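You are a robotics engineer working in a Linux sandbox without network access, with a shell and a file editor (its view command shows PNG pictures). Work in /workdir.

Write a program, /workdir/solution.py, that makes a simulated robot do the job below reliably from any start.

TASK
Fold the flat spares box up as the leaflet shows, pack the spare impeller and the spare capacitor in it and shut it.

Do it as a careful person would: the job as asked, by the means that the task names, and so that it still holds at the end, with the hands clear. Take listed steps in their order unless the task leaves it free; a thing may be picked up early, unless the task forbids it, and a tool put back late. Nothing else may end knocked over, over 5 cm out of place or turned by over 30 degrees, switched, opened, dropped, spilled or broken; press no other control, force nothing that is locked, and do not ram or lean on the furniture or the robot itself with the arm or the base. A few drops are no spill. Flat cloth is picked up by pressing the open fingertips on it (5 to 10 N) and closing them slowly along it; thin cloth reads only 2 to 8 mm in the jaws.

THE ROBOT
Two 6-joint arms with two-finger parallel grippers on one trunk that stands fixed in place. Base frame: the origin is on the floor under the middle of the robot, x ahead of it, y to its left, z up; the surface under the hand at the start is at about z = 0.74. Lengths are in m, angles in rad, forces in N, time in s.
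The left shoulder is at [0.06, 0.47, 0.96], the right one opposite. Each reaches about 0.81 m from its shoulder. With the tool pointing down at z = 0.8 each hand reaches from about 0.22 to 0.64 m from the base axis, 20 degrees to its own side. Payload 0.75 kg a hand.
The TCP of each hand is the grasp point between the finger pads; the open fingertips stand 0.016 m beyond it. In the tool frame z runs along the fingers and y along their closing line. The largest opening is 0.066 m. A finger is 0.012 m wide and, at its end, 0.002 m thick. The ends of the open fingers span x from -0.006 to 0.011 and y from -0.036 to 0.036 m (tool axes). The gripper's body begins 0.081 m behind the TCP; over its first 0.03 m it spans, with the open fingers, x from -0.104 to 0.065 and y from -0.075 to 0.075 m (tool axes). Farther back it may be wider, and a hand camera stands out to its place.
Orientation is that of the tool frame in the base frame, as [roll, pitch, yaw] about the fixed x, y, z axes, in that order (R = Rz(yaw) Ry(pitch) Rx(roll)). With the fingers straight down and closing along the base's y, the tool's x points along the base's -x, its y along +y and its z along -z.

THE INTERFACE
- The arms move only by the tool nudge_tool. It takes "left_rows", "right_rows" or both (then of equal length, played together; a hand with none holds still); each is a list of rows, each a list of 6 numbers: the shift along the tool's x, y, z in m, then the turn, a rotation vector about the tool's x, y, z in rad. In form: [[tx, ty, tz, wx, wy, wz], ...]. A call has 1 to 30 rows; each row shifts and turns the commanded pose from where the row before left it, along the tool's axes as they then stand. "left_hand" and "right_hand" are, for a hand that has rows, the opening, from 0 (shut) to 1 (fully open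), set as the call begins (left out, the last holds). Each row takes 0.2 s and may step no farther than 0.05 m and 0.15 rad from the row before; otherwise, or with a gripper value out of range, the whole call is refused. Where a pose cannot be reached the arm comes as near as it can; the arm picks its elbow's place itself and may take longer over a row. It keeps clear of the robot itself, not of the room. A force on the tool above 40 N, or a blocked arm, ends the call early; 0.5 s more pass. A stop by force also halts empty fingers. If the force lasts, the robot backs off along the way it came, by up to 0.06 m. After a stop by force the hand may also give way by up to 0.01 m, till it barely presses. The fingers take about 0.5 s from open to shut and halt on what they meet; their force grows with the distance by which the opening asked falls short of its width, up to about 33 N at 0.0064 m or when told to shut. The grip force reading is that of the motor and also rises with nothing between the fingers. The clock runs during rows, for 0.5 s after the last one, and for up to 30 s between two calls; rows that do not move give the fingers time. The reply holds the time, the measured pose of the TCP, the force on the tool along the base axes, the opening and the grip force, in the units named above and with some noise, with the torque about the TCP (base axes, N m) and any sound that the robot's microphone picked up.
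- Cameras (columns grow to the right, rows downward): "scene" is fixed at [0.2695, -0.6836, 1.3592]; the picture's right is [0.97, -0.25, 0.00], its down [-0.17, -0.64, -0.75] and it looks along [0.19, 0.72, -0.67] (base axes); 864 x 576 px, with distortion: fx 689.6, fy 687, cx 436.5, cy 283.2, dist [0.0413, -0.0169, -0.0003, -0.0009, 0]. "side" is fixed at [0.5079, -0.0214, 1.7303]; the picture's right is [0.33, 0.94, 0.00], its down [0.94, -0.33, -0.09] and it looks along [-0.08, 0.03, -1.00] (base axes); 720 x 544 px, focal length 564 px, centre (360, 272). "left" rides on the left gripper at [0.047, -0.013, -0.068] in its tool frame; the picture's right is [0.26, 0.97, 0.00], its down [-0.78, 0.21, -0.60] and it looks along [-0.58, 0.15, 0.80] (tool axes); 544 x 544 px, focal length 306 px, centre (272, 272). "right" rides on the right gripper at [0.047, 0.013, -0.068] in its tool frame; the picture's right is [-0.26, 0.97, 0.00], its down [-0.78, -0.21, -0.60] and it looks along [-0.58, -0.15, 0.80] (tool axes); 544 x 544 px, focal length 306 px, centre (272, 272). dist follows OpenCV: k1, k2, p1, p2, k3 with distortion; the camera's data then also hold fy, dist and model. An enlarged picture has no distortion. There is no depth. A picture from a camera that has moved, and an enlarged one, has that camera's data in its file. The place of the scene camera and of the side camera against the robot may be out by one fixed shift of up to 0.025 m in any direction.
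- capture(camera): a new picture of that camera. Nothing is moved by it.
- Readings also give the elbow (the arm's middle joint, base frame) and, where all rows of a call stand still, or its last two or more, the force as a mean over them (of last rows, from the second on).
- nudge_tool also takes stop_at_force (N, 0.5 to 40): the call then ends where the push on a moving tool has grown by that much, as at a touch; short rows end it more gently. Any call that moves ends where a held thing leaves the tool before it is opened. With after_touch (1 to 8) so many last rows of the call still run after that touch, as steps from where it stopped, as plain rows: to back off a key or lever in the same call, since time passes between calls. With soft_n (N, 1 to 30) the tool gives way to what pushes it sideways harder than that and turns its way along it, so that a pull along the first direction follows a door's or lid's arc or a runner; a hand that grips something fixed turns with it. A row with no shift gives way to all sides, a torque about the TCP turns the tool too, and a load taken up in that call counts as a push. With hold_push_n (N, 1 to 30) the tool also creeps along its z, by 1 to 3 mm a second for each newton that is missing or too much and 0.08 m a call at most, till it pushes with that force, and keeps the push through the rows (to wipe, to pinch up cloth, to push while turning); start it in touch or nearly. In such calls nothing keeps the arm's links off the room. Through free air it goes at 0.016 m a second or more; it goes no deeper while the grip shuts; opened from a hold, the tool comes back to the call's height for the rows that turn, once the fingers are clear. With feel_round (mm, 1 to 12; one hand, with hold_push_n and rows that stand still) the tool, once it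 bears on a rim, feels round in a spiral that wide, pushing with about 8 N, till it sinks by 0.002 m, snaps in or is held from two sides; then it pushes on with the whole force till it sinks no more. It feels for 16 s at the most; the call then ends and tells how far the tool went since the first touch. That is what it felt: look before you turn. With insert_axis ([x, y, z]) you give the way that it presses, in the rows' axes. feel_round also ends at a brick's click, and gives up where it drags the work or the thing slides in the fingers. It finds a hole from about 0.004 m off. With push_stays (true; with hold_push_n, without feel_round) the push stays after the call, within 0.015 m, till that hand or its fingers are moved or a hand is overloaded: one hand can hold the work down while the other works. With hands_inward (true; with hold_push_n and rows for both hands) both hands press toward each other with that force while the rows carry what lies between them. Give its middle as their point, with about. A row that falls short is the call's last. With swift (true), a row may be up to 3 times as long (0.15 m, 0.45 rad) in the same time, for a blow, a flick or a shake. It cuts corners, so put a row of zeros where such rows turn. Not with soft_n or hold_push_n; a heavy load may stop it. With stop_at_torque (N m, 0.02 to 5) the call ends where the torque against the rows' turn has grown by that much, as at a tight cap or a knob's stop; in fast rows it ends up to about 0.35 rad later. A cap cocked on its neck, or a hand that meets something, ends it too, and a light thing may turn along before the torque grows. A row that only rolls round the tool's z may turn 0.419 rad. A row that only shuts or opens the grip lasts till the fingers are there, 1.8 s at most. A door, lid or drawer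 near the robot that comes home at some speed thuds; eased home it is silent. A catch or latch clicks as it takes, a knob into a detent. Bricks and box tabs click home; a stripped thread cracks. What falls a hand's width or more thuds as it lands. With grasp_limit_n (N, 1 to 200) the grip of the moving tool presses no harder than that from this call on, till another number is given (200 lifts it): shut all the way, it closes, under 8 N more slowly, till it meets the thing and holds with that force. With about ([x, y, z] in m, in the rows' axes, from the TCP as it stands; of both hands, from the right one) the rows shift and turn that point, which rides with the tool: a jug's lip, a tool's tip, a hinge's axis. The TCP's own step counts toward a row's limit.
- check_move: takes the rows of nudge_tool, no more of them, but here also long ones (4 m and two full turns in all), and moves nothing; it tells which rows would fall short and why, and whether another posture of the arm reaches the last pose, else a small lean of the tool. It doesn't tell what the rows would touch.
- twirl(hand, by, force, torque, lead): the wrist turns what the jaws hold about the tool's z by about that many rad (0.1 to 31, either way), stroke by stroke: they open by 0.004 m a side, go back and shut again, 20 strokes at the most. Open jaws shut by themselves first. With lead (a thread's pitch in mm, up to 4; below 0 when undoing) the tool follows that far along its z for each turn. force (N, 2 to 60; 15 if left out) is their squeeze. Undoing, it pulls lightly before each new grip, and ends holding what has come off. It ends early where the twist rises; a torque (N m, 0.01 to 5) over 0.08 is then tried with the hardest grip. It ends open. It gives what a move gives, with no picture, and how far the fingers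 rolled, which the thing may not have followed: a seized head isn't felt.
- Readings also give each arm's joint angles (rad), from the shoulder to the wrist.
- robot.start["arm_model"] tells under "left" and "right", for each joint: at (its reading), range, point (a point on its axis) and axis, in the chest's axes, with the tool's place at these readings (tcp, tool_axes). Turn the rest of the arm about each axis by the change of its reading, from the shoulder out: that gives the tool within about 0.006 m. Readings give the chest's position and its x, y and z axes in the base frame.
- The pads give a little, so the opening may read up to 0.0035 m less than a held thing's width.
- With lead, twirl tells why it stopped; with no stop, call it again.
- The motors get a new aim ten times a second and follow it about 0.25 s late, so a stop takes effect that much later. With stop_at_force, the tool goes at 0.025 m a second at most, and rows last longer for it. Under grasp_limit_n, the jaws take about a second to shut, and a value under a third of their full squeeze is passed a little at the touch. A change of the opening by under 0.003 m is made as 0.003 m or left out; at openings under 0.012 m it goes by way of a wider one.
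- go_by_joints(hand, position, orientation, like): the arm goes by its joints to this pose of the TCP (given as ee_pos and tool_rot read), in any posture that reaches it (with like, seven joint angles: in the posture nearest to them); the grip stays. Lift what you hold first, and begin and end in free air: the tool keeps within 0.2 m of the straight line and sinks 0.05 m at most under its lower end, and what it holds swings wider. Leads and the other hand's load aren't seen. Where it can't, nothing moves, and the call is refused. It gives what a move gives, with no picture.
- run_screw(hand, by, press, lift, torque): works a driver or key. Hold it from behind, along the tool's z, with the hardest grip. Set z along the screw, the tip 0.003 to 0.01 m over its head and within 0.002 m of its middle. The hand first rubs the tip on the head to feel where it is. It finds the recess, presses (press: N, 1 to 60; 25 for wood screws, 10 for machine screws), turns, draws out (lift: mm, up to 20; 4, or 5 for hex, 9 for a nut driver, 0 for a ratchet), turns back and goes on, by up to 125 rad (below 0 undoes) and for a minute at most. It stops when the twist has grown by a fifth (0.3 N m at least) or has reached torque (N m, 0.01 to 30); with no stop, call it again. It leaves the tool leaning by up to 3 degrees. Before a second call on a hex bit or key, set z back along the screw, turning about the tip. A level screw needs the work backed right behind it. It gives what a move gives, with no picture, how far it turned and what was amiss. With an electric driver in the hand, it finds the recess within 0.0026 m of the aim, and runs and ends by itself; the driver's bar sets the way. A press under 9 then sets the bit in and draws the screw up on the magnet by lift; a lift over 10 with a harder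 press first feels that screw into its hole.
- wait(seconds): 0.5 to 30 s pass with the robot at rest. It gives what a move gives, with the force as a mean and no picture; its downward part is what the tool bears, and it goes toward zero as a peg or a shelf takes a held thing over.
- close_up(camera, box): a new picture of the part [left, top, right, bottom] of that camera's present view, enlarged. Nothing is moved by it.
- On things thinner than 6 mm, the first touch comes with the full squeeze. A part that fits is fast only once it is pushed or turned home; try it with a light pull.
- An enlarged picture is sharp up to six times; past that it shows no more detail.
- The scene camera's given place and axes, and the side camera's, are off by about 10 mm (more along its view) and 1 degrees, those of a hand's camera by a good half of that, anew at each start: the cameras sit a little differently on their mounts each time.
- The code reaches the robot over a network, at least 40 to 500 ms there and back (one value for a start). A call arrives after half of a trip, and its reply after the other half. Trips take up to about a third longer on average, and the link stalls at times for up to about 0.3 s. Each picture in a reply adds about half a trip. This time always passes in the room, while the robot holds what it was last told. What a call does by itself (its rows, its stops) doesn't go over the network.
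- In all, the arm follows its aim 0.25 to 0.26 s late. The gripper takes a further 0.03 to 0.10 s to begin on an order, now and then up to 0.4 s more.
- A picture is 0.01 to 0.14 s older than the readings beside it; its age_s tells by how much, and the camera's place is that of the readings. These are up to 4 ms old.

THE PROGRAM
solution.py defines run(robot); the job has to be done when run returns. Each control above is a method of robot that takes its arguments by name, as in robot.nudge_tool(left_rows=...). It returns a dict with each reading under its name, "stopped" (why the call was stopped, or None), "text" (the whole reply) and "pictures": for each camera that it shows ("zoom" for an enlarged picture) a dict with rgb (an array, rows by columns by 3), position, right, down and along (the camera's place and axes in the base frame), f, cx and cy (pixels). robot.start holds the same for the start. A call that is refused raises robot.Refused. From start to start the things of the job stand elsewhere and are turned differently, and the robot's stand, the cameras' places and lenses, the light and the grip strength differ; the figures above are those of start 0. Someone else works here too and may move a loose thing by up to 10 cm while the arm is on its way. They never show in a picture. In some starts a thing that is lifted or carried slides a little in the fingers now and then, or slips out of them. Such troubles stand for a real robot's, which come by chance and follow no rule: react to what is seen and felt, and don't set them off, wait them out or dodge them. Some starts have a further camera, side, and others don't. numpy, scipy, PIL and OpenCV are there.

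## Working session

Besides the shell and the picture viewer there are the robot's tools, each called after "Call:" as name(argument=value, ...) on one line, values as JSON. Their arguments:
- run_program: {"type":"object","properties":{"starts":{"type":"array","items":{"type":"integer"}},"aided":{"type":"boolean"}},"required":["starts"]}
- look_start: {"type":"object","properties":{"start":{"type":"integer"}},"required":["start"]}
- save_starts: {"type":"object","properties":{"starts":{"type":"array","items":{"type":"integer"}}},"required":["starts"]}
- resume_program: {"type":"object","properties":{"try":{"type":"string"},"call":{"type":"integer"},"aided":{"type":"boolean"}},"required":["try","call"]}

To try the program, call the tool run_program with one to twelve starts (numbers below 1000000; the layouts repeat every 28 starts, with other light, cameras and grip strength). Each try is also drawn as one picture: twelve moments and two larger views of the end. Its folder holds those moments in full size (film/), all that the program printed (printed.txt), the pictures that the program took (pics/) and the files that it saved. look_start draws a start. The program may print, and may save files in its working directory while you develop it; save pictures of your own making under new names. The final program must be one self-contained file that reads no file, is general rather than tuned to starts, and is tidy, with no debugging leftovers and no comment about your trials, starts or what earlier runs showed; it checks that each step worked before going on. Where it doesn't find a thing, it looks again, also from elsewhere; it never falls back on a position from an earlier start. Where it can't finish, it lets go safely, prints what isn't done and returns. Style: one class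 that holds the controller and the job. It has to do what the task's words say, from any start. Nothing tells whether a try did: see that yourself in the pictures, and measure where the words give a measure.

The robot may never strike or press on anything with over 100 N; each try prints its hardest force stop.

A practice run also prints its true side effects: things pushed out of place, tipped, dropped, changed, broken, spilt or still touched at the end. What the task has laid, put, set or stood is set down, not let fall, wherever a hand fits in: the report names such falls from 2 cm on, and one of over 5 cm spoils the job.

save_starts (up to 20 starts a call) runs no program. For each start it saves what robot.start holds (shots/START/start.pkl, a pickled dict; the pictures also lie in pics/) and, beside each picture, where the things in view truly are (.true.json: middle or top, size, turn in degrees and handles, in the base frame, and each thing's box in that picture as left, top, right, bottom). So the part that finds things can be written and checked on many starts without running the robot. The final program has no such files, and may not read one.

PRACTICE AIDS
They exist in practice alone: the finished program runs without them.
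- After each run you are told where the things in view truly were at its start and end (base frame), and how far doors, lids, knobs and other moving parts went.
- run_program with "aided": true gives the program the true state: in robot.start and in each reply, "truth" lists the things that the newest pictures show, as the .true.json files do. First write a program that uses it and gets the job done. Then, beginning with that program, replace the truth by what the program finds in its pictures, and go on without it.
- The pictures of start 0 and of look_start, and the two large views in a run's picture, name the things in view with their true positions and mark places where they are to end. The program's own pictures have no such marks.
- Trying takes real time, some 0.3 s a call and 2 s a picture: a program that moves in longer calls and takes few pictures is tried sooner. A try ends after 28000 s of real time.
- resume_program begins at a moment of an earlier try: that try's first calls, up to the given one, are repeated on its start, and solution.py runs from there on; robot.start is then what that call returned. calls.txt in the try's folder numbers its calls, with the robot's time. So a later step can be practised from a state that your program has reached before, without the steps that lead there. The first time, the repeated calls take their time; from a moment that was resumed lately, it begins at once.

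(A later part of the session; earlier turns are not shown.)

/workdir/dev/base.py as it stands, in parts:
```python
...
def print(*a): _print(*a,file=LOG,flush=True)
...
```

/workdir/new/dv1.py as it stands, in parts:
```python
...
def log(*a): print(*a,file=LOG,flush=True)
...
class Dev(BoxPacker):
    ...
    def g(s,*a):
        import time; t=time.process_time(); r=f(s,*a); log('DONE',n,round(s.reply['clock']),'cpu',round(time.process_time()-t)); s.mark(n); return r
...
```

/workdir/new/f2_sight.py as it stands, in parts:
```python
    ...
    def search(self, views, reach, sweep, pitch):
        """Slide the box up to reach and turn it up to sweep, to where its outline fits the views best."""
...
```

```bash
cd /workdir/runs; awk '/MARK make_room/{f=1} f' 075_start16/log.txt | grep -v "FAIL" | sed 's/ok .* moved/moved/' | cut -c1-130 | sed -n 8,24p; for d in 075_start* 074_start*; do echo $d $(grep -B3 "grip_ear_ed:10 . -1" $d/log.txt | grep -o "err [-0-9,]*\|@[-0-9,]* [-0-9]*" | tail -2 | tr '\n' ' ') ; done; grep -h "^carry\|^start_side:7" 075_start{5,10,18}/log.txt | cut -c1-110 | head -20
```

```text
place_blank:14 r -34,-118,3 e1,-3,0 F11,5,7 g0.0/21 | 
place_blank:16 l -15,182,71 e2,-2,-2 F-2,-1,-6 g0.0/22 |  @392,-8,742 0 0 rel -32,-14
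place_blank:16 r -34,-114,76 e1,1,3 F-1,-1,-5 g0.0/22 | 
  see place_blank:19 82 moved 4,-1 err 7,-3 -0.1  |  @392,-8,742 0 0 rel -7,3
  see approach:4 87 moved 0,1 err 7,-2 -0.1  |  @392,-8,742 0 0 rel -7,2
grip_ear_ed:10 l 149,103,16 e0,3,-4 F-1,1,2 g42.8/0 | 
grip_ear_ed:11 l 151,103,1 e2,3,1 F-17,13,12 g41.6/0 | 
grip_ear_ed:13 l 139,102,1 e2,2,0 F15,-9,-4 g43.0/0 |  @390,-8,742 0 0 rel -9,2
grip_ear_ed:15 l 138,100,2 e1,0,0 F12,-7,1 g42.7/0 |  @388,-9,742 0 0 rel -11,1
grip_ear_ed:17 l 138,99,1 e0,-1,0 F-13,8,10 g40.3/27 |  @388,-10,742 0 0 rel -11,0
start_side:7 l 94,101,5 e1,1,-2 F2,-2,4 g40.1/28 | side+=50 rear+=2 @390,-10,742 2 0 rel -9,0
carry:3 l 109,98,6 e0,-2,-2 F-6,6,4 g40.1/27 |  @404,-11,742 1 0 rel 5,-1
start_side:12 l 88,99,75 e1,-1,-2 F7,-7,-6 g52.2/0 | side+=23 @403,-10,742 1 0 rel -12,0
  see start_side:14 99 moved -5,-2 err 7,-2 -0.4 side+=23(23) |  @403,-10,742 1 0 rel -7,2
  see approach:4 104 moved -1,-1 err 6,-3 -0.4  |  @403,-10,742 1 0 rel -6,3
grip_ear_ed:10 l -149,100,18 e-1,0,-2 F2,-1,3 g42.1/0 | 
grip_ear_ed:11 l -150,102,-2 e-2,2,-2 F-2,2,5 g42.3/0 |  @403,-10,741 1 0 rel -6,3
075_start10 err -1,-5 @407,-7,742 4
075_start11 err 1,0 @411,-9,742 5
075_start14 @412,-11,741 2 err 1,-1
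075_start16 err 7,-2 @392,-11,742 3
075_start18 err 3,-2 @410,-11,742 2
075_start3 err 4,-2 @407,-10,741 2
075_start5 @405,-10,742 2 err 2,-1
075_start7 err 7,2 @401,-13,742 2
075_start8 err -4,-3 @417,-9,741 2
074_start1 @409,-7,741 2 err 1,-3
074_start12 @411,-12,742 2 err -2,-1
074_start13 @413,-11,742 2 err 0,-1
074_start15 err 1,1 @409,12,742 177
074_start17 @411,5,742 178 err 1,8
074_start19 @412,11,742 178 err 2,4
074_start2 @407,-12,742 1 err 5,-1
074_start7 err 8,2 @427,-16,742 3
start_side:7 l 93,102,2 e-2,1,-4 F1,0,2 g0.0/23 |  @400,-9,742 -1 0 rel 2,0
start_side:7 l 94,103,1 e-1,1,-4 F1,0,3 g0.0/25 |  @391,-9,742 1 0 rel 0,1
start_side:7 l 94,102,0 e-2,1,-4 F1,0,3 g0.0/26 |  @391,-10,742 1 0 rel 8,1
start_side:7 l 92,102,6 e0,2,-1 F3,-2,3 g40.0/32 | side+=50 rear+=3 @380,-14,742 5 0 rel -3,-2
carry:3 l 128,96,7 e-1,-1,-1 F-6,6,5 g40.0/33 |  @410,-13,742 2 0 rel 27,-2
start_side:7 l -91,100,6 e1,0,-2 F-10,8,4 g40.3/31 | side-=51 @413,-11,743 1 1 rel 6,0
carry:3 l -122,97,7 e2,0,-1 F9,-9,-5 g40.3/31 |  @380,-17,743 0 1 rel -27,-5
carry:3 r -5,-62,20 e1,0,0 F-7,-11,3 g8.1/34 |  @384,1,742 0 0 rel -7,13
carry:3 r 1,-196,21 e-1,0,-1 F7,7,-5 g8.4/33 |  @386,-115,742 0 0 rel -1,-122
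carry:3 r -101,109,21 e1,-3,-1 F-5,-12,1 g8.4/32 |  @368,-1,744 -90 0 rel -31,109
carry_in:10 l -270,-29,169 e0,1,-1 F-1,1,4 g66.0/0 | 
carry_in:15 r 166,0,76 e0,0,0 F2,-2,-5 g36.5/32 | 
carry_in:10 r 271,-30,171 e1,0,1 F0,2,3 g65.6/0 | 
carry_in:15 l -138,1,67 e0,1,0 F-2,0,-5 g22.9/33 | 
carry:3 r 152,24,22 e0,0,0 F7,-7,2 g8.4/33 |  @391,-79,742 -1 0 rel 77,20
carry:3 r 3,-55,22 e0,-3,0 F-7,-7,1 g8.4/33 |  @394,-82,742 0 0 rel 0,20
start_side:7 l 91,102,2 e-1,1,-4 F-1,1,2 g0.0/22 |  @414,-5,742 1 0 rel 11,6
start_side:7 l 90,101,4 e-1,1,-3 F0,0,3 g0.0/26 | side+=16 @408,-8,742 3 0 rel 2,4
start_side:7 l -94,100,5 e1,0,-1 F-10,8,4 g40.3/33 | side-=50 @409,-9,743 2 1 rel 3,3
carry:3 l -123,102,5 e1,0,-1 F10,-9,-6 g40.3/33 |  @377,-12,743 0 1 rel -29,2
```

```bash
cd /workdir/runs; for k in 5 10; do awk '/MARK pack_spares/{f=1} f' 075_start$k/log.txt | grep "^straddle_fl:\(7\|8\|9\|14\)\|^steer\|ENTERED\|tuck_lid_in:\(7\|10\)" | grep -v FAIL| sed 's/ok .* moved/moved/; s/@[-0-9,]* [-0-9]* [0-9]* //; s/ g[0-9.]*\/[0-9]* / /' | cut -c1-100; done; for k in 7 8 11 14 18; do grep "^steer\|^straddle_fl:14\|tuck_lid_in:7" 075_start$k/log.txt | sed 's/@[-0-9,]* [-0-9]* [0-9]* //; s/ g[0-9.]*\/[0-9]* / /' | cut -c1-100; done
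```

```text
straddle_fl:8 r 0,-101,70 e0,1,0 F7,4,-6 |  rel -2,1
straddle_fl:9 l 0,21,81 e0,-1,2 F-7,8,5 | lid=62
straddle_fl:14 l 1,77,42 e1,0,0 F-7,9,3 | flap=57 rel -2,0
steer_flap_:3 r 0,-74,77 e0,-2,1 F2,-1,6 | lid=68 flap=80 rel -1,-1
steer_flap_:6 r 0,-78,58 e0,-1,3 F-6,-9,3 | lid=78 flap=72
ENTERED True offset -12
tuck_lid_in:7 r 3,-37,53 e3,-4,3 F-9,-12,9 | lid=90 back=88 flap=10
tuck_lid_in:10 r -2,-143,200 e-2,-3,0 F8,6,-1 | lid=55 back=62 rel -2,-24
straddle_fl:7 l 1,64,59 e1,2,-2 F-7,9,4 | lid=58
straddle_fl:8 r 0,-104,71 e0,-2,1 F6,4,-6 | back=85 rel -4,-6
straddle_fl:9 l 1,61,60 e1,1,1 F-3,6,5 | lid=60 rel -4,-8
straddle_fl:14 l 0,76,44 e0,-1,2 F-7,7,3 |  rel -4,-7
steer_flap_:3 r 1,-65,77 e1,-5,1 F0,-4,5 | lid=74 flap=96 rel -4,-5
steer_flap_:6 r 1,-65,58 e1,-3,4 F-8,-10,4 | lid=81 flap=102 rel -4,-4
ENTERED True offset 0
tuck_lid_in:7 r 0,-35,50 e0,-2,0 F1,4,9 | lid=92 back=87 flap=87 rel -5,-7
tuck_lid_in:10 r -2,-142,203 e-2,-2,3 F8,6,-1 | 
straddle_fl:8 r 0,-101,69 e0,1,-1 F8,4,-7 | 
straddle_fl:9 l 1,24,78 e1,1,0 F-6,8,6 | lid=61
straddle_fl:14 l 1,77,41 e1,0,-1 F-8,8,4 | lid=62 flap=56
steer_flap_:3 r 0,-70,77 e0,0,2 F2,0,5 | lid=67 flap=86
steer_flap_:6 r 2,-71,63 e2,3,9 F-9,-10,9 | lid=76 back=89 flap=83 rel 2,5
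ENTERED False offset -9
tuck_lid_in:10 r -1,-139,200 e-1,1,0 F9,5,-1 | lid=42 back=59 flap=55 rel 1,-19
straddle_fl:7 l 2,65,58 e2,4,-3 F-8,11,3 | lid=51 rel 1,5
straddle_fl:8 r 0,-103,70 e0,-1,0 F8,4,-6 |  rel 0,3
straddle_fl:9 l 1,61,58 e1,1,-1 F-7,9,5 | 
straddle_fl:14 l -1,77,42 e-1,0,0 F-6,8,3 | lid=64
steer_flap_:3 r 0,-62,77 e0,-1,1 F2,-1,5 | lid=70 back=87 flap=102 rel 0,2
steer_flap_:6 r 1,-65,58 e1,0,3 F-10,-12,3 | lid=80 rel 1,2
ENTERED True offset 0
tuck_lid_in:7 r 0,-33,50 e0,0,0 F3,4,12 | lid=92 flap=87
tuck_lid_in:10 r -1,-139,201 e-1,1,1 F9,7,0 | 
straddle_fl:14 l 2,77,42 e2,0,0 F-6,9,3 | flap=59 rel -8,-4
steer_flap_:3 r 0,-62,76 e0,-2,0 F0,-4,5 | lid=69 flap=109 rel -7,-4
steer_flap_:6 r 1,-65,57 e1,0,2 F-9,-10,4 | lid=77 rel -6,-5
tuck_lid_in:7 r -1,-33,51 e-1,0,1 F1,3,14 | lid=92 flap=87 rel -7,-9
straddle_fl:14 l 3,76,41 e3,-1,-1 F-8,9,3 | lid=62 rel 4,-1
steer_flap_:3 r 1,-64,78 e1,-4,3 F2,0,5 | lid=66 flap=102 rel 5,-2
steer_flap_:6 r 1,-67,59 e1,-3,4 F-7,-10,4 | lid=77 rel 4,-2
tuck_lid_in:7 r 0,-36,50 e0,-3,0 F3,3,7 | lid=92 flap=87
straddle_fl:14 l 2,77,43 e2,0,1 F-7,9,4 | flap=63 rel -1,-2
steer_flap_:3 r 0,-62,76 e0,-1,0 F3,-2,5 | lid=68 flap=109 rel 0,-2
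steer_flap_:6 r 0,-65,56 e0,0,2 F-9,-11,4 | lid=77
tuck_lid_in:7 r -1,-33,50 e-1,0,0 F1,1,13 | lid=92 flap=87 rel 0,-7
straddle_fl:14 l 0,77,43 e0,0,1 F-8,10,3 | lid=63 rel -2,-1
steer_flap_:3 r 0,-62,74 e0,-1,-1 F1,-1,5 | lid=68 flap=108 rel 0,-2
steer_flap_:6 r 1,-67,55 e1,-1,0 F-7,-11,2 | lid=78 flap=104
tuck_lid_in:7 r 0,-34,50 e0,-1,0 F1,2,13 | lid=92 flap=87
straddle_fl:14 l 2,77,42 e2,0,0 F-7,9,4 | flap=59 rel -2,0
steer_flap_:3 r 1,-62,74 e1,-1,-1 F2,-2,5 | lid=68 flap=107 rel -1,-1
steer_flap_:6 r 1,-66,56 e1,0,1 F-9,-12,4 | lid=78 flap=103
tuck_lid_in:7 r 1,-33,50 e1,0,0 F1,1,13 | lid=92 flap=87
```

```bash
cd /workdir/runs; for d in 075_start* 074_start*; do python - $d <<'E'
import sys,re
L=open(sys.argv[1]+'/log.txt').read().split('\n'); out=[]; row=''
for i,l in enumerate(L):
    if l.startswith('grip_ear_ed:11'): z0=l.split()[2].split(',')[2]+'F'+l.split()[4].split(',')[2]
    if l.startswith('grip_ear_ed:17'):
        t=l.split(); g=t[5]; n=L[i+1]
        res='MISS' if n.startswith('rise') else 'slip'+re.search(r'row (\d+)',n)[1] if n.startswith('STOP') else 'ok'+('+carryslip' if L[i+2].startswith('STOP') else '')
        out.append(f"{'N' if t[2][0]=='-' else 'F'} z{z0}>{t[2].split(',')[2]} {g[1:]} {res}")
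print(sys.argv[1][:3]+sys.argv[1][9:],' | '.join(out))
E
done
```

```text
07510 F z2F11>4 0.0/26 MISS | F z2F7>3 40.2/33 slip6 | F z2F12>2 40.2/33 slip13 | N z-2F7>-1 40.3/33 ok
07511 F z1F9>1 40.1/33 slip13 | N z1F14>1 40.5/33 ok
07514 F z2F10>2 40.3/33 ok | N z0F11>0 40.3/31 ok
07516 F z1F12>1 40.3/27 ok | N z-2F5>3 0.0/15 MISS | N z9F4>4 0.0/22 MISS
07518 F z0F9>1 40.0/32 slip6 | F z0F9>0 40.0/33 ok | N z1F12>0 40.4/33 ok
0753 F z1F11>2 40.2/30 slip10 | F z1F9>1 40.2/29 ok | N z1F13>1 40.2/29 ok
0755 F z1F9>2 40.0/33 slip6 | F z1F10>2 40.0/33 slip6 | F z1F8>3 0.0/26 MISS | F z1F9>2 40.0/32 slip6 | F z1F10>1 40.3/33 ok | N z2F19>1 40.3/30 ok
0757 F z1F11>3 0.0/26 MISS | F z1F5>1 40.2/33 ok | N z1F20>1 40.2/33 ok
0758 F z1F11>1 40.2/33 ok | N z1F13>1 40.4/33 ok
0741 F z0F6>0 40.3/29 ok | N z1F14>2 40.7/29 ok+carryslip
07412 F z2F8>2 40.3/30 ok | N z0F15>1 40.3/30 ok
07413 F z1F11>1 40.1/32 ok | N z0F10>0 40.5/31 ok
07415 F z1F11>1 40.5/24 ok | N z0F19>0 40.5/24 ok
07417 F z0F8>0 40.2/32 ok | N z0F12>0 40.3/33 ok
07419 F z0F8>1 40.3/30 ok | N z-1F7>-1 40.3/30 ok
0742 F z1F10>4 0.0/25 MISS | F z1F5>2 40.3/32 ok | N z1F15>1 40.3/32 ok
0747 F z1F11>1 40.2/33 ok | N z1F17>1 40.2/33 ok
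```

```bash
cd /workdir/runs; for d in 075_start5 075_start10 075_start16 075_start14 075_start8; do echo $d; grep "^grip_ear_ed:1[1357]\|^start_side:7" $d/log.txt | sed 's/@[-0-9,]* \([-0-9]*\) [0-9]* /y\1 /; s/grip_ear_ed://' | cut -c1-80 | paste - - - - - | sed 's/\t/ ; /g; s/  */ /g; s/ | / /g' | cut -c1-290 | head -6; done
```

```text
075_start5
11 l 150,103,1 e2,3,1 F-12,8,9 g42.0/0 ; 13 l 139,101,1 e1,1,1 F16,-8,-5 g42.9/0 y-2 rel -4,0 ; 15 l 137,100,2 e0,0,1 F15,-8,1 g42.7/0 y-2 rel -6,0 ; 17 l 138,99,2 e0,-1,1 F-15,8,11 g40.0/33 ; start_side:7 l 93,102,2 e-2,1,-4 F1,0,2 g0.0/23 y-1 rel 2,0
11 l 150,102,1 e1,2,1 F3,1,10 g41.8/0 ; 13 l 139,101,1 e1,1,1 F16,-9,-5 g43.1/0 y0 rel -5,1 ; 15 l 137,100,4 e1,0,3 F12,-7,3 g43.3/0 rear+=3 y0 rel -6,0 ; 17 l 137,100,2 e-1,0,1 F-14,8,12 g40.0/33 rear+=-0 y0 rel -7,0 ; start_side:7 l 94,103,1 e-1,1,-4 F1,0,3 g0.0/25 y1 rel 0,1
11 l 150,101,1 e2,1,1 F2,-1,8 g42.5/0 ; 13 l 138,100,1 e1,0,0 F14,-9,-5 g43.1/1 y2 rel -5,1 ; 15 l 136,101,4 e0,1,3 F9,-4,5 g43.3/1 y2 rel -6,0 ; 17 l 135,99,3 e-2,-1,2 F-13,8,14 g0.0/26 y1 rel -1,0 ; 11 l 150,101,1 e2,1,1 F-5,4,9 g42.0/0 
13 l 139,100,1 e2,0,0 F14,-8,-5 g42.9/1 y2 rel -5,0 ; 15 l 138,100,5 e1,0,4 F11,-6,3 g43.1/0 rear+=2 y2 rel -6,0 ; 17 l 138,99,2 e0,-1,1 F-13,9,12 g40.0/32 rear+=-0 y2 rel -6,-1 ; start_side:7 l 94,102,0 e-2,1,-4 F1,0,3 g0.0/26 y1 rel 8,1 ; 11 l 149,103,1 e0,3,1 F-15,13,10 g41.8/0 
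13 l 138,101,1 e1,1,1 F14,-9,-4 g42.7/0 y2 rel -5,0 ; 15 l 137,101,2 e0,1,1 F11,-6,0 g42.5/0 y3 rel -7,0 ; 17 l 137,100,1 e0,0,0 F-7,4,10 g40.3/33 y2 rel -7,-1 ; start_side:7 l 92,102,6 e0,2,-1 F3,-2,3 g40.0/32 side+=50 rear+=3 y5 rel -3,-2 ; 11 l -149,101,2 e0,1,2 F-2,3,19 g42.2/1 
13 l -139,99,2 e-1,-1,0 F-6,8,6 g42.5/2 y1 rel 1,1 ; 15 l -137,100,2 e0,0,0 F-8,11,14 g41.6/0 y1 rel 3,1 ; 17 l -136,100,1 e2,0,-1 F6,-7,0 g40.3/30 y2 rel 5,1 ; start_side:7 l -91,100,6 e1,0,-2 F-10,8,4 g40.3/31 side-=51 y1 rel 6,0 ; 
075_start10
11 l 148,102,2 e0,2,2 F-19,12,11 g42.1/0 ; 13 l 139,101,1 e1,1,0 F18,-10,-4 g43.0/0 y2 rel -2,6 ; 15 l 137,101,4 e0,1,3 F13,-6,3 g43.2/1 y2 rel -3,6 ; 17 l 136,99,4 e-2,-1,2 F-15,9,13 g0.0/26 y1 rel 2,6 ; 11 l 151,101,2 e3,1,2 F-5,4,7 g42.6/0 
13 l 138,101,2 e1,1,0 F18,-10,-4 g42.9/0 y2 rel -2,6 ; 15 l 136,102,4 e0,2,2 F11,-5,3 g43.0/0 y2 rel -4,7 ; 17 l 136,101,3 e-1,1,1 F-14,9,11 g40.2/33 y2 rel -5,6 ; start_side:7 l 91,102,2 e-1,1,-4 F-1,1,2 g0.0/22 y1 rel 11,6 ; 11 l 149,103,2 e0,3,2 F-18,14,12 g41.4/0 
13 l 138,101,2 e1,1,0 F18,-11,-5 g42.2/0 y2 rel -2,7 ; 15 l 135,100,2 e-2,0,0 F9,-6,1 g42.2/0 y2 rel -5,6 ; 17 l 135,99,2 e-2,-1,0 F-14,9,11 g40.2/33 y2 rel -6,7 ; start_side:7 l 90,101,4 e-1,1,-3 F0,0,3 g0.0/26 side+=16 y3 rel 2,4 ; 11 l -149,101,-2 e-1,1,-2 F0,2,7 g42.2/0 
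13 l -139,99,-1 e-2,-1,1 F-6,9,6 g42.6/0 y4 rel 2,4 ; 15 l -138,100,0 e-1,0,1 F-8,10,12 g41.8/0 y3 rel 3,4 ; 17 l -137,99,-1 e1,-1,0 F6,-8,0 g40.3/33 y4 rel 5,5 ; start_side:7 l -94,100,5 e1,0,-1 F-10,8,4 g40.3/33 side-=50 y2 rel 3,3 ; 
075_start16
11 l 151,103,1 e2,3,1 F-17,13,12 g41.6/0 ; 13 l 139,102,1 e2,2,0 F15,-9,-4 g43.0/0 y0 rel -9,2 ; 15 l 138,100,2 e1,0,0 F12,-7,1 g42.7/0 y0 rel -11,1 ; 17 l 138,99,1 e0,-1,0 F-13,8,10 g40.3/27 y0 rel -11,0 ; start_side:7 l 94,101,5 e1,1,-2 F2,-2,4 g40.1/28 side+=50 rear+=2 y2 rel -9,0
11 l -150,102,-2 e-2,2,-2 F-2,2,5 g42.3/0 y1 rel -6,3 ; 13 l -149,101,-2 e-11,1,1 F-19,17,15 g43.4/3 y1 rel -4,2 ; 15 l -145,98,4 e1,-2,6 F-10,11,20 g41.2/0 y2 rel 0,0 ; 17 l -141,98,3 e6,-2,6 F7,-5,5 g0.0/15 y2 rel -11,1 ; 11 l -150,102,9 e-1,1,-2 F0,0,4 g42.8/0 
13 l -137,100,7 e1,0,-1 F-2,5,3 g42.8/0 ; 15 l -134,103,5 e1,3,-4 F-4,7,4 g42.8/0 y2 rel -6,3 ; 17 l -138,103,4 e-2,3,-5 F5,-6,-3 g0.0/22 y3 rel -9,3 ; ; 
075_start14
11 l 150,102,2 e2,2,2 F-20,13,10 g41.7/0 ; 13 l 139,100,2 e1,0,1 F19,-11,-5 g42.6/1 y-2 rel -4,2 ; 15 l 136,101,2 e0,1,0 F14,-8,1 g42.6/0 y-2 rel -6,1 ; 17 l 136,101,2 e-2,1,0 F-15,8,9 g40.3/33 y-2 rel -7,2 ; start_side:7 l 92,101,7 e0,1,-1 F3,-1,4 g40.0/33 side+=49 rear+=3 y1 rel -3,-3
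11 l -149,102,0 e0,2,0 F-1,3,11 g42.0/0 ; 13 l -137,100,0 e0,0,1 F-6,10,5 g42.3/0 y2 rel 2,1 ; 15 l -136,100,0 e-1,0,1 F-11,11,14 g41.4/0 y2 rel 4,-1 ; 17 l -135,100,0 e1,0,0 F6,-9,1 g40.3/31 y2 rel 5,0 ; start_side:7 l -90,102,7 e2,2,0 F-10,10,3 g40.3/30 side-=50 y1 rel 6,2
075_start8
11 l 149,100,1 e1,0,1 F3,0,11 g41.4/0 ; 13 l 139,99,1 e2,-1,1 F21,-11,-5 g42.9/0 y-2 rel 2,2 ; 15 l 137,100,1 e0,0,0 F15,-7,0 g42.6/0 y-2 rel -1,1 ; 17 l 137,100,1 e-1,0,0 F-12,8,11 g40.2/33 y-2 rel -1,1 ; start_side:7 l 94,100,7 e1,0,0 F2,-2,3 g40.0/33 rear+=4 side+=50 y0 rel 5,0
11 l -149,100,1 e0,0,1 F0,0,13 g42.1/0 ; 13 l -139,99,1 e-2,-1,0 F-6,10,6 g42.4/0 y2 rel 7,2 ; 15 l -138,100,2 e-1,0,1 F-9,11,12 g41.5/0 y1 rel 8,2 ; 17 l -137,100,1 e1,0,0 F8,-9,-1 g40.4/33 y2 rel 10,3 ; start_side:7 l -93,100,7 e1,0,-1 F-11,9,5 g40.4/32 side-=50 y1 rel 10,1
```

```bash
cd /workdir/runs; for d in 075_start7 075_start18; do echo $d; grep "^raise_front\|see raise_front\|^rise" $d/log.txt | sed 's/ok .* moved/moved/; s/@[-0-9,]* \([-0-9]*\) \([0-9]*\) /t\2 /' | cut -c1-140 | awk '/^raise_front/{f=1} f' | head -16; done; for d in 075_start11 075_start18; do echo $d; grep "^start_lid_f:1[35]\|see start_lid_f\|^hold_lid:5\|see crease" $d/log.txt | sed 's/ok .* moved/moved/; s/@[-0-9,]* \([-0-9]*\) \([0-9]*\) /t\2 /' | cut -c1-130 | head -9; done; grep -n "restart(" ../new/f*.py
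```

```text
075_start7
raise_front:7 l -98,42,26 e-2,2,-2 F1,-3,5 g44.0/0 | 
raise_front:8 l -98,42,26 e-2,2,-2 F0,1,5 g1.8/33 |  t0 rel -9,-3
raise_front:9 l -79,40,86 e-1,0,-4 F-8,9,1 g1.8/32 |  t16 rel 0,-4
raise_front:9 r 2,-201,14 e2,0,0 F-6,-2,5 g55.8/0 | 
raise_front:11 r 2,-157,14 e2,-1,0 F-6,-3,3 g55.8/0 |  t16 rel 0,-4
raise_front:15 l -96,41,27 e0,1,-1 F2,-1,2 g1.8/33 | inner=3 top=4 front=8 t2 rel -5,-1
raise_front:16 l -36,68,107 e1,-2,-1 F-6,6,-1 g39.8/0 | front=2 lid=2 back=2 t3 rel -6,0
raise_front:22 r 3,-74,72 e3,-4,-1 F-7,-8,4 g56.0/1 | inner=4 top=6 front=91 t0 rel -4,-1
raise_front:24 r 1,-157,79 e1,-1,-2 F7,4,-6 g55.8/0 | inner=1 top=1 front=50 t0 rel -4,-2
  see raise_front:26 236 moved 4,0 err 8,3 -0.9 ear-=96(91) front=50(50) top=1(1) inner=3(1) |  t0 rel -8,-3
  see raise_front:26 236 moved 4,0 err 8,3 -1.0 ear-=96(91) front=-4(50) top=-0(1) inner=-0(1) | 
rise:3 l -3,29,83 e0,0,0 F-1,1,-5 g65.8/0 | inner=84 top=82 front=89 back=0 t0 rel -7,0
rise:3 r 1,-74,89 e1,0,-1 F-1,0,-5 g65.8/0 |  t0 rel -9,-2
rise:3 r 3,-79,89 e4,-1,-1 F-1,-1,-6 g65.8/0 |  t0 rel -9,-2
rise:3 r 2,-76,88 e2,-3,-2 F-1,0,-6 g66.0/0 | 
rise:3 r 0,-48,109 e0,0,0 F0,-1,-5 g66.0/0 | lid=94 flap=85
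075_start18
raise_front:7 l -96,39,28 e0,-1,0 F1,-3,3 g44.0/0 | 
raise_front:8 l -96,40,27 e1,0,-1 F1,-3,9 g1.8/34 |  t0 rel -1,0
raise_front:9 l -80,40,89 e-2,0,-1 F-8,9,-1 g1.8/33 | side-=92 t16 rel 3,1
raise_front:9 r 2,-202,13 e2,-1,-1 F-5,-2,5 g55.8/0 | 
raise_front:11 r 1,-158,14 e1,-2,0 F-6,-4,4 g55.8/0 | 
raise_front:15 l -95,39,30 e2,-1,2 F2,-2,4 g1.8/33 | inner=3 top=3 front=7 t2 rel 1,1
raise_front:16 l -37,69,107 e-1,-1,-1 F-4,4,-4 g39.8/0 | front=2 back=2 t3 rel 1,3
raise_front:22 r 3,-74,72 e3,-4,-1 F-6,-7,4 g56.0/0 | inner=4 top=6 front=88
raise_front:24 r 0,-157,79 e0,-1,-2 F7,4,-5 g55.8/0 | inner=1 top=1 front=49
  see raise_front:26 250 moved 5,4 err 3,1 0.8 front=48(49) top=2(1) inner=3(1) |  t0 rel -4,-1
  see raise_front:26 250 moved 4,4 err 3,1 0.8 ear-=95(91) front=-1(49) top=-0(1) inner=-0(1) |  t0 rel -3,-1
rise:3 l -3,25,83 e1,-1,0 F-1,2,-5 g65.8/0 | inner=75 top=88 t0 rel -2,0
rise:3 r 1,-74,92 e1,0,2 F-2,-1,-6 g66.0/0 |  t0 rel -2,0
rise:3 r 1,-79,91 e2,-2,1 F-1,0,-5 g66.0/0 | 
rise:3 r 2,-75,90 e2,-1,0 F-1,0,-6 g66.0/0 | 
rise:3 r 1,-45,110 e1,3,0 F0,-1,-5 g66.0/0 | lid=94
075_start11
  see crease_back:17 362 moved 0,1 err 1,0 -0.2 back=11(10) |  t0 rel -1,0
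start_lid_f:13 l -122,232,6 e2,0,-1 F-4,4,5 g66.0/0 | 
hold_lid:5 r -22,203,11 e3,3,8 F-8,-17,22 g66.0/0 | lid=5 wing-=15 t9 rel 13,9
start_lid_f:15 l -102,239,11 e-3,7,-14 F-11,7,-11 g66.0/0 | back=9 wing-=32 t9 rel 7,2
  see start_lid_f:19 378 moved 15,6 err 3,1 -0.0 back=10(9) wing-=12(12) |  t0 rel -3,-1
start_lid_f:13 l -122,232,6 e2,0,-1 F-3,6,5 g66.0/0 | 
hold_lid:5 r -23,200,4 e2,0,1 F-10,-16,17 g66.0/0 | wing-=34 t9 rel 1,1
start_lid_f:15 l -99,235,18 e0,3,-7 F-8,5,-5 g66.0/0 | wing-=97 t9 rel 1,1
  see start_lid_f:19 395 moved 3,2 err 3,1 0.2 back=9(9) wing-=50(49) |  t0 rel -3,-1
075_start18
  see crease_back:17 339 moved -2,2 err 0,-1 0.4 ear-=95(90) back=10(10) |  t0 rel 0,1
start_lid_f:13 l -122,232,6 e2,0,-1 F-4,6,4 g66.0/0 | 
hold_lid:5 r -24,200,9 e1,0,6 F-10,-18,22 g66.0/0 | wing-=14 lid=4 t9 rel 2,5
start_lid_f:15 l -103,236,14 e-3,4,-11 F-12,7,-7 g66.0/0 | wing-=36 lid=7 t9 rel 5,3
  see start_lid_f:19 355 moved 10,4 err 1,0 0.6 ear-=95(90) back=10(8) wing-=14(15) |  t0 rel -1,0
start_lid_f:13 l -123,232,6 e1,0,-1 F-4,6,4 g66.0/0 | 
hold_lid:5 r -24,199,4 e1,-1,1 F-6,-12,14 g66.0/0 | wing-=34 t9 rel 2,4
start_lid_f:15 l -97,235,21 e2,3,-4 F-10,5,-2 g66.0/0 | wing-=102 t9 rel 2,5
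  see start_lid_f:19 372 moved 3,2 err 1,-1 0.5 ear-=95(90) back=9(8) wing-=52(52) |  t0 rel -1,1
../new/f1_motion.py:74:    def restart(self, hand, q=None):
../new/f1_motion.py:123:                    self.restart(hand)
../new/f2_sight.py:238:            self.restart(hand)
../new/f7_job.py:7:            self.restart(hand)
```

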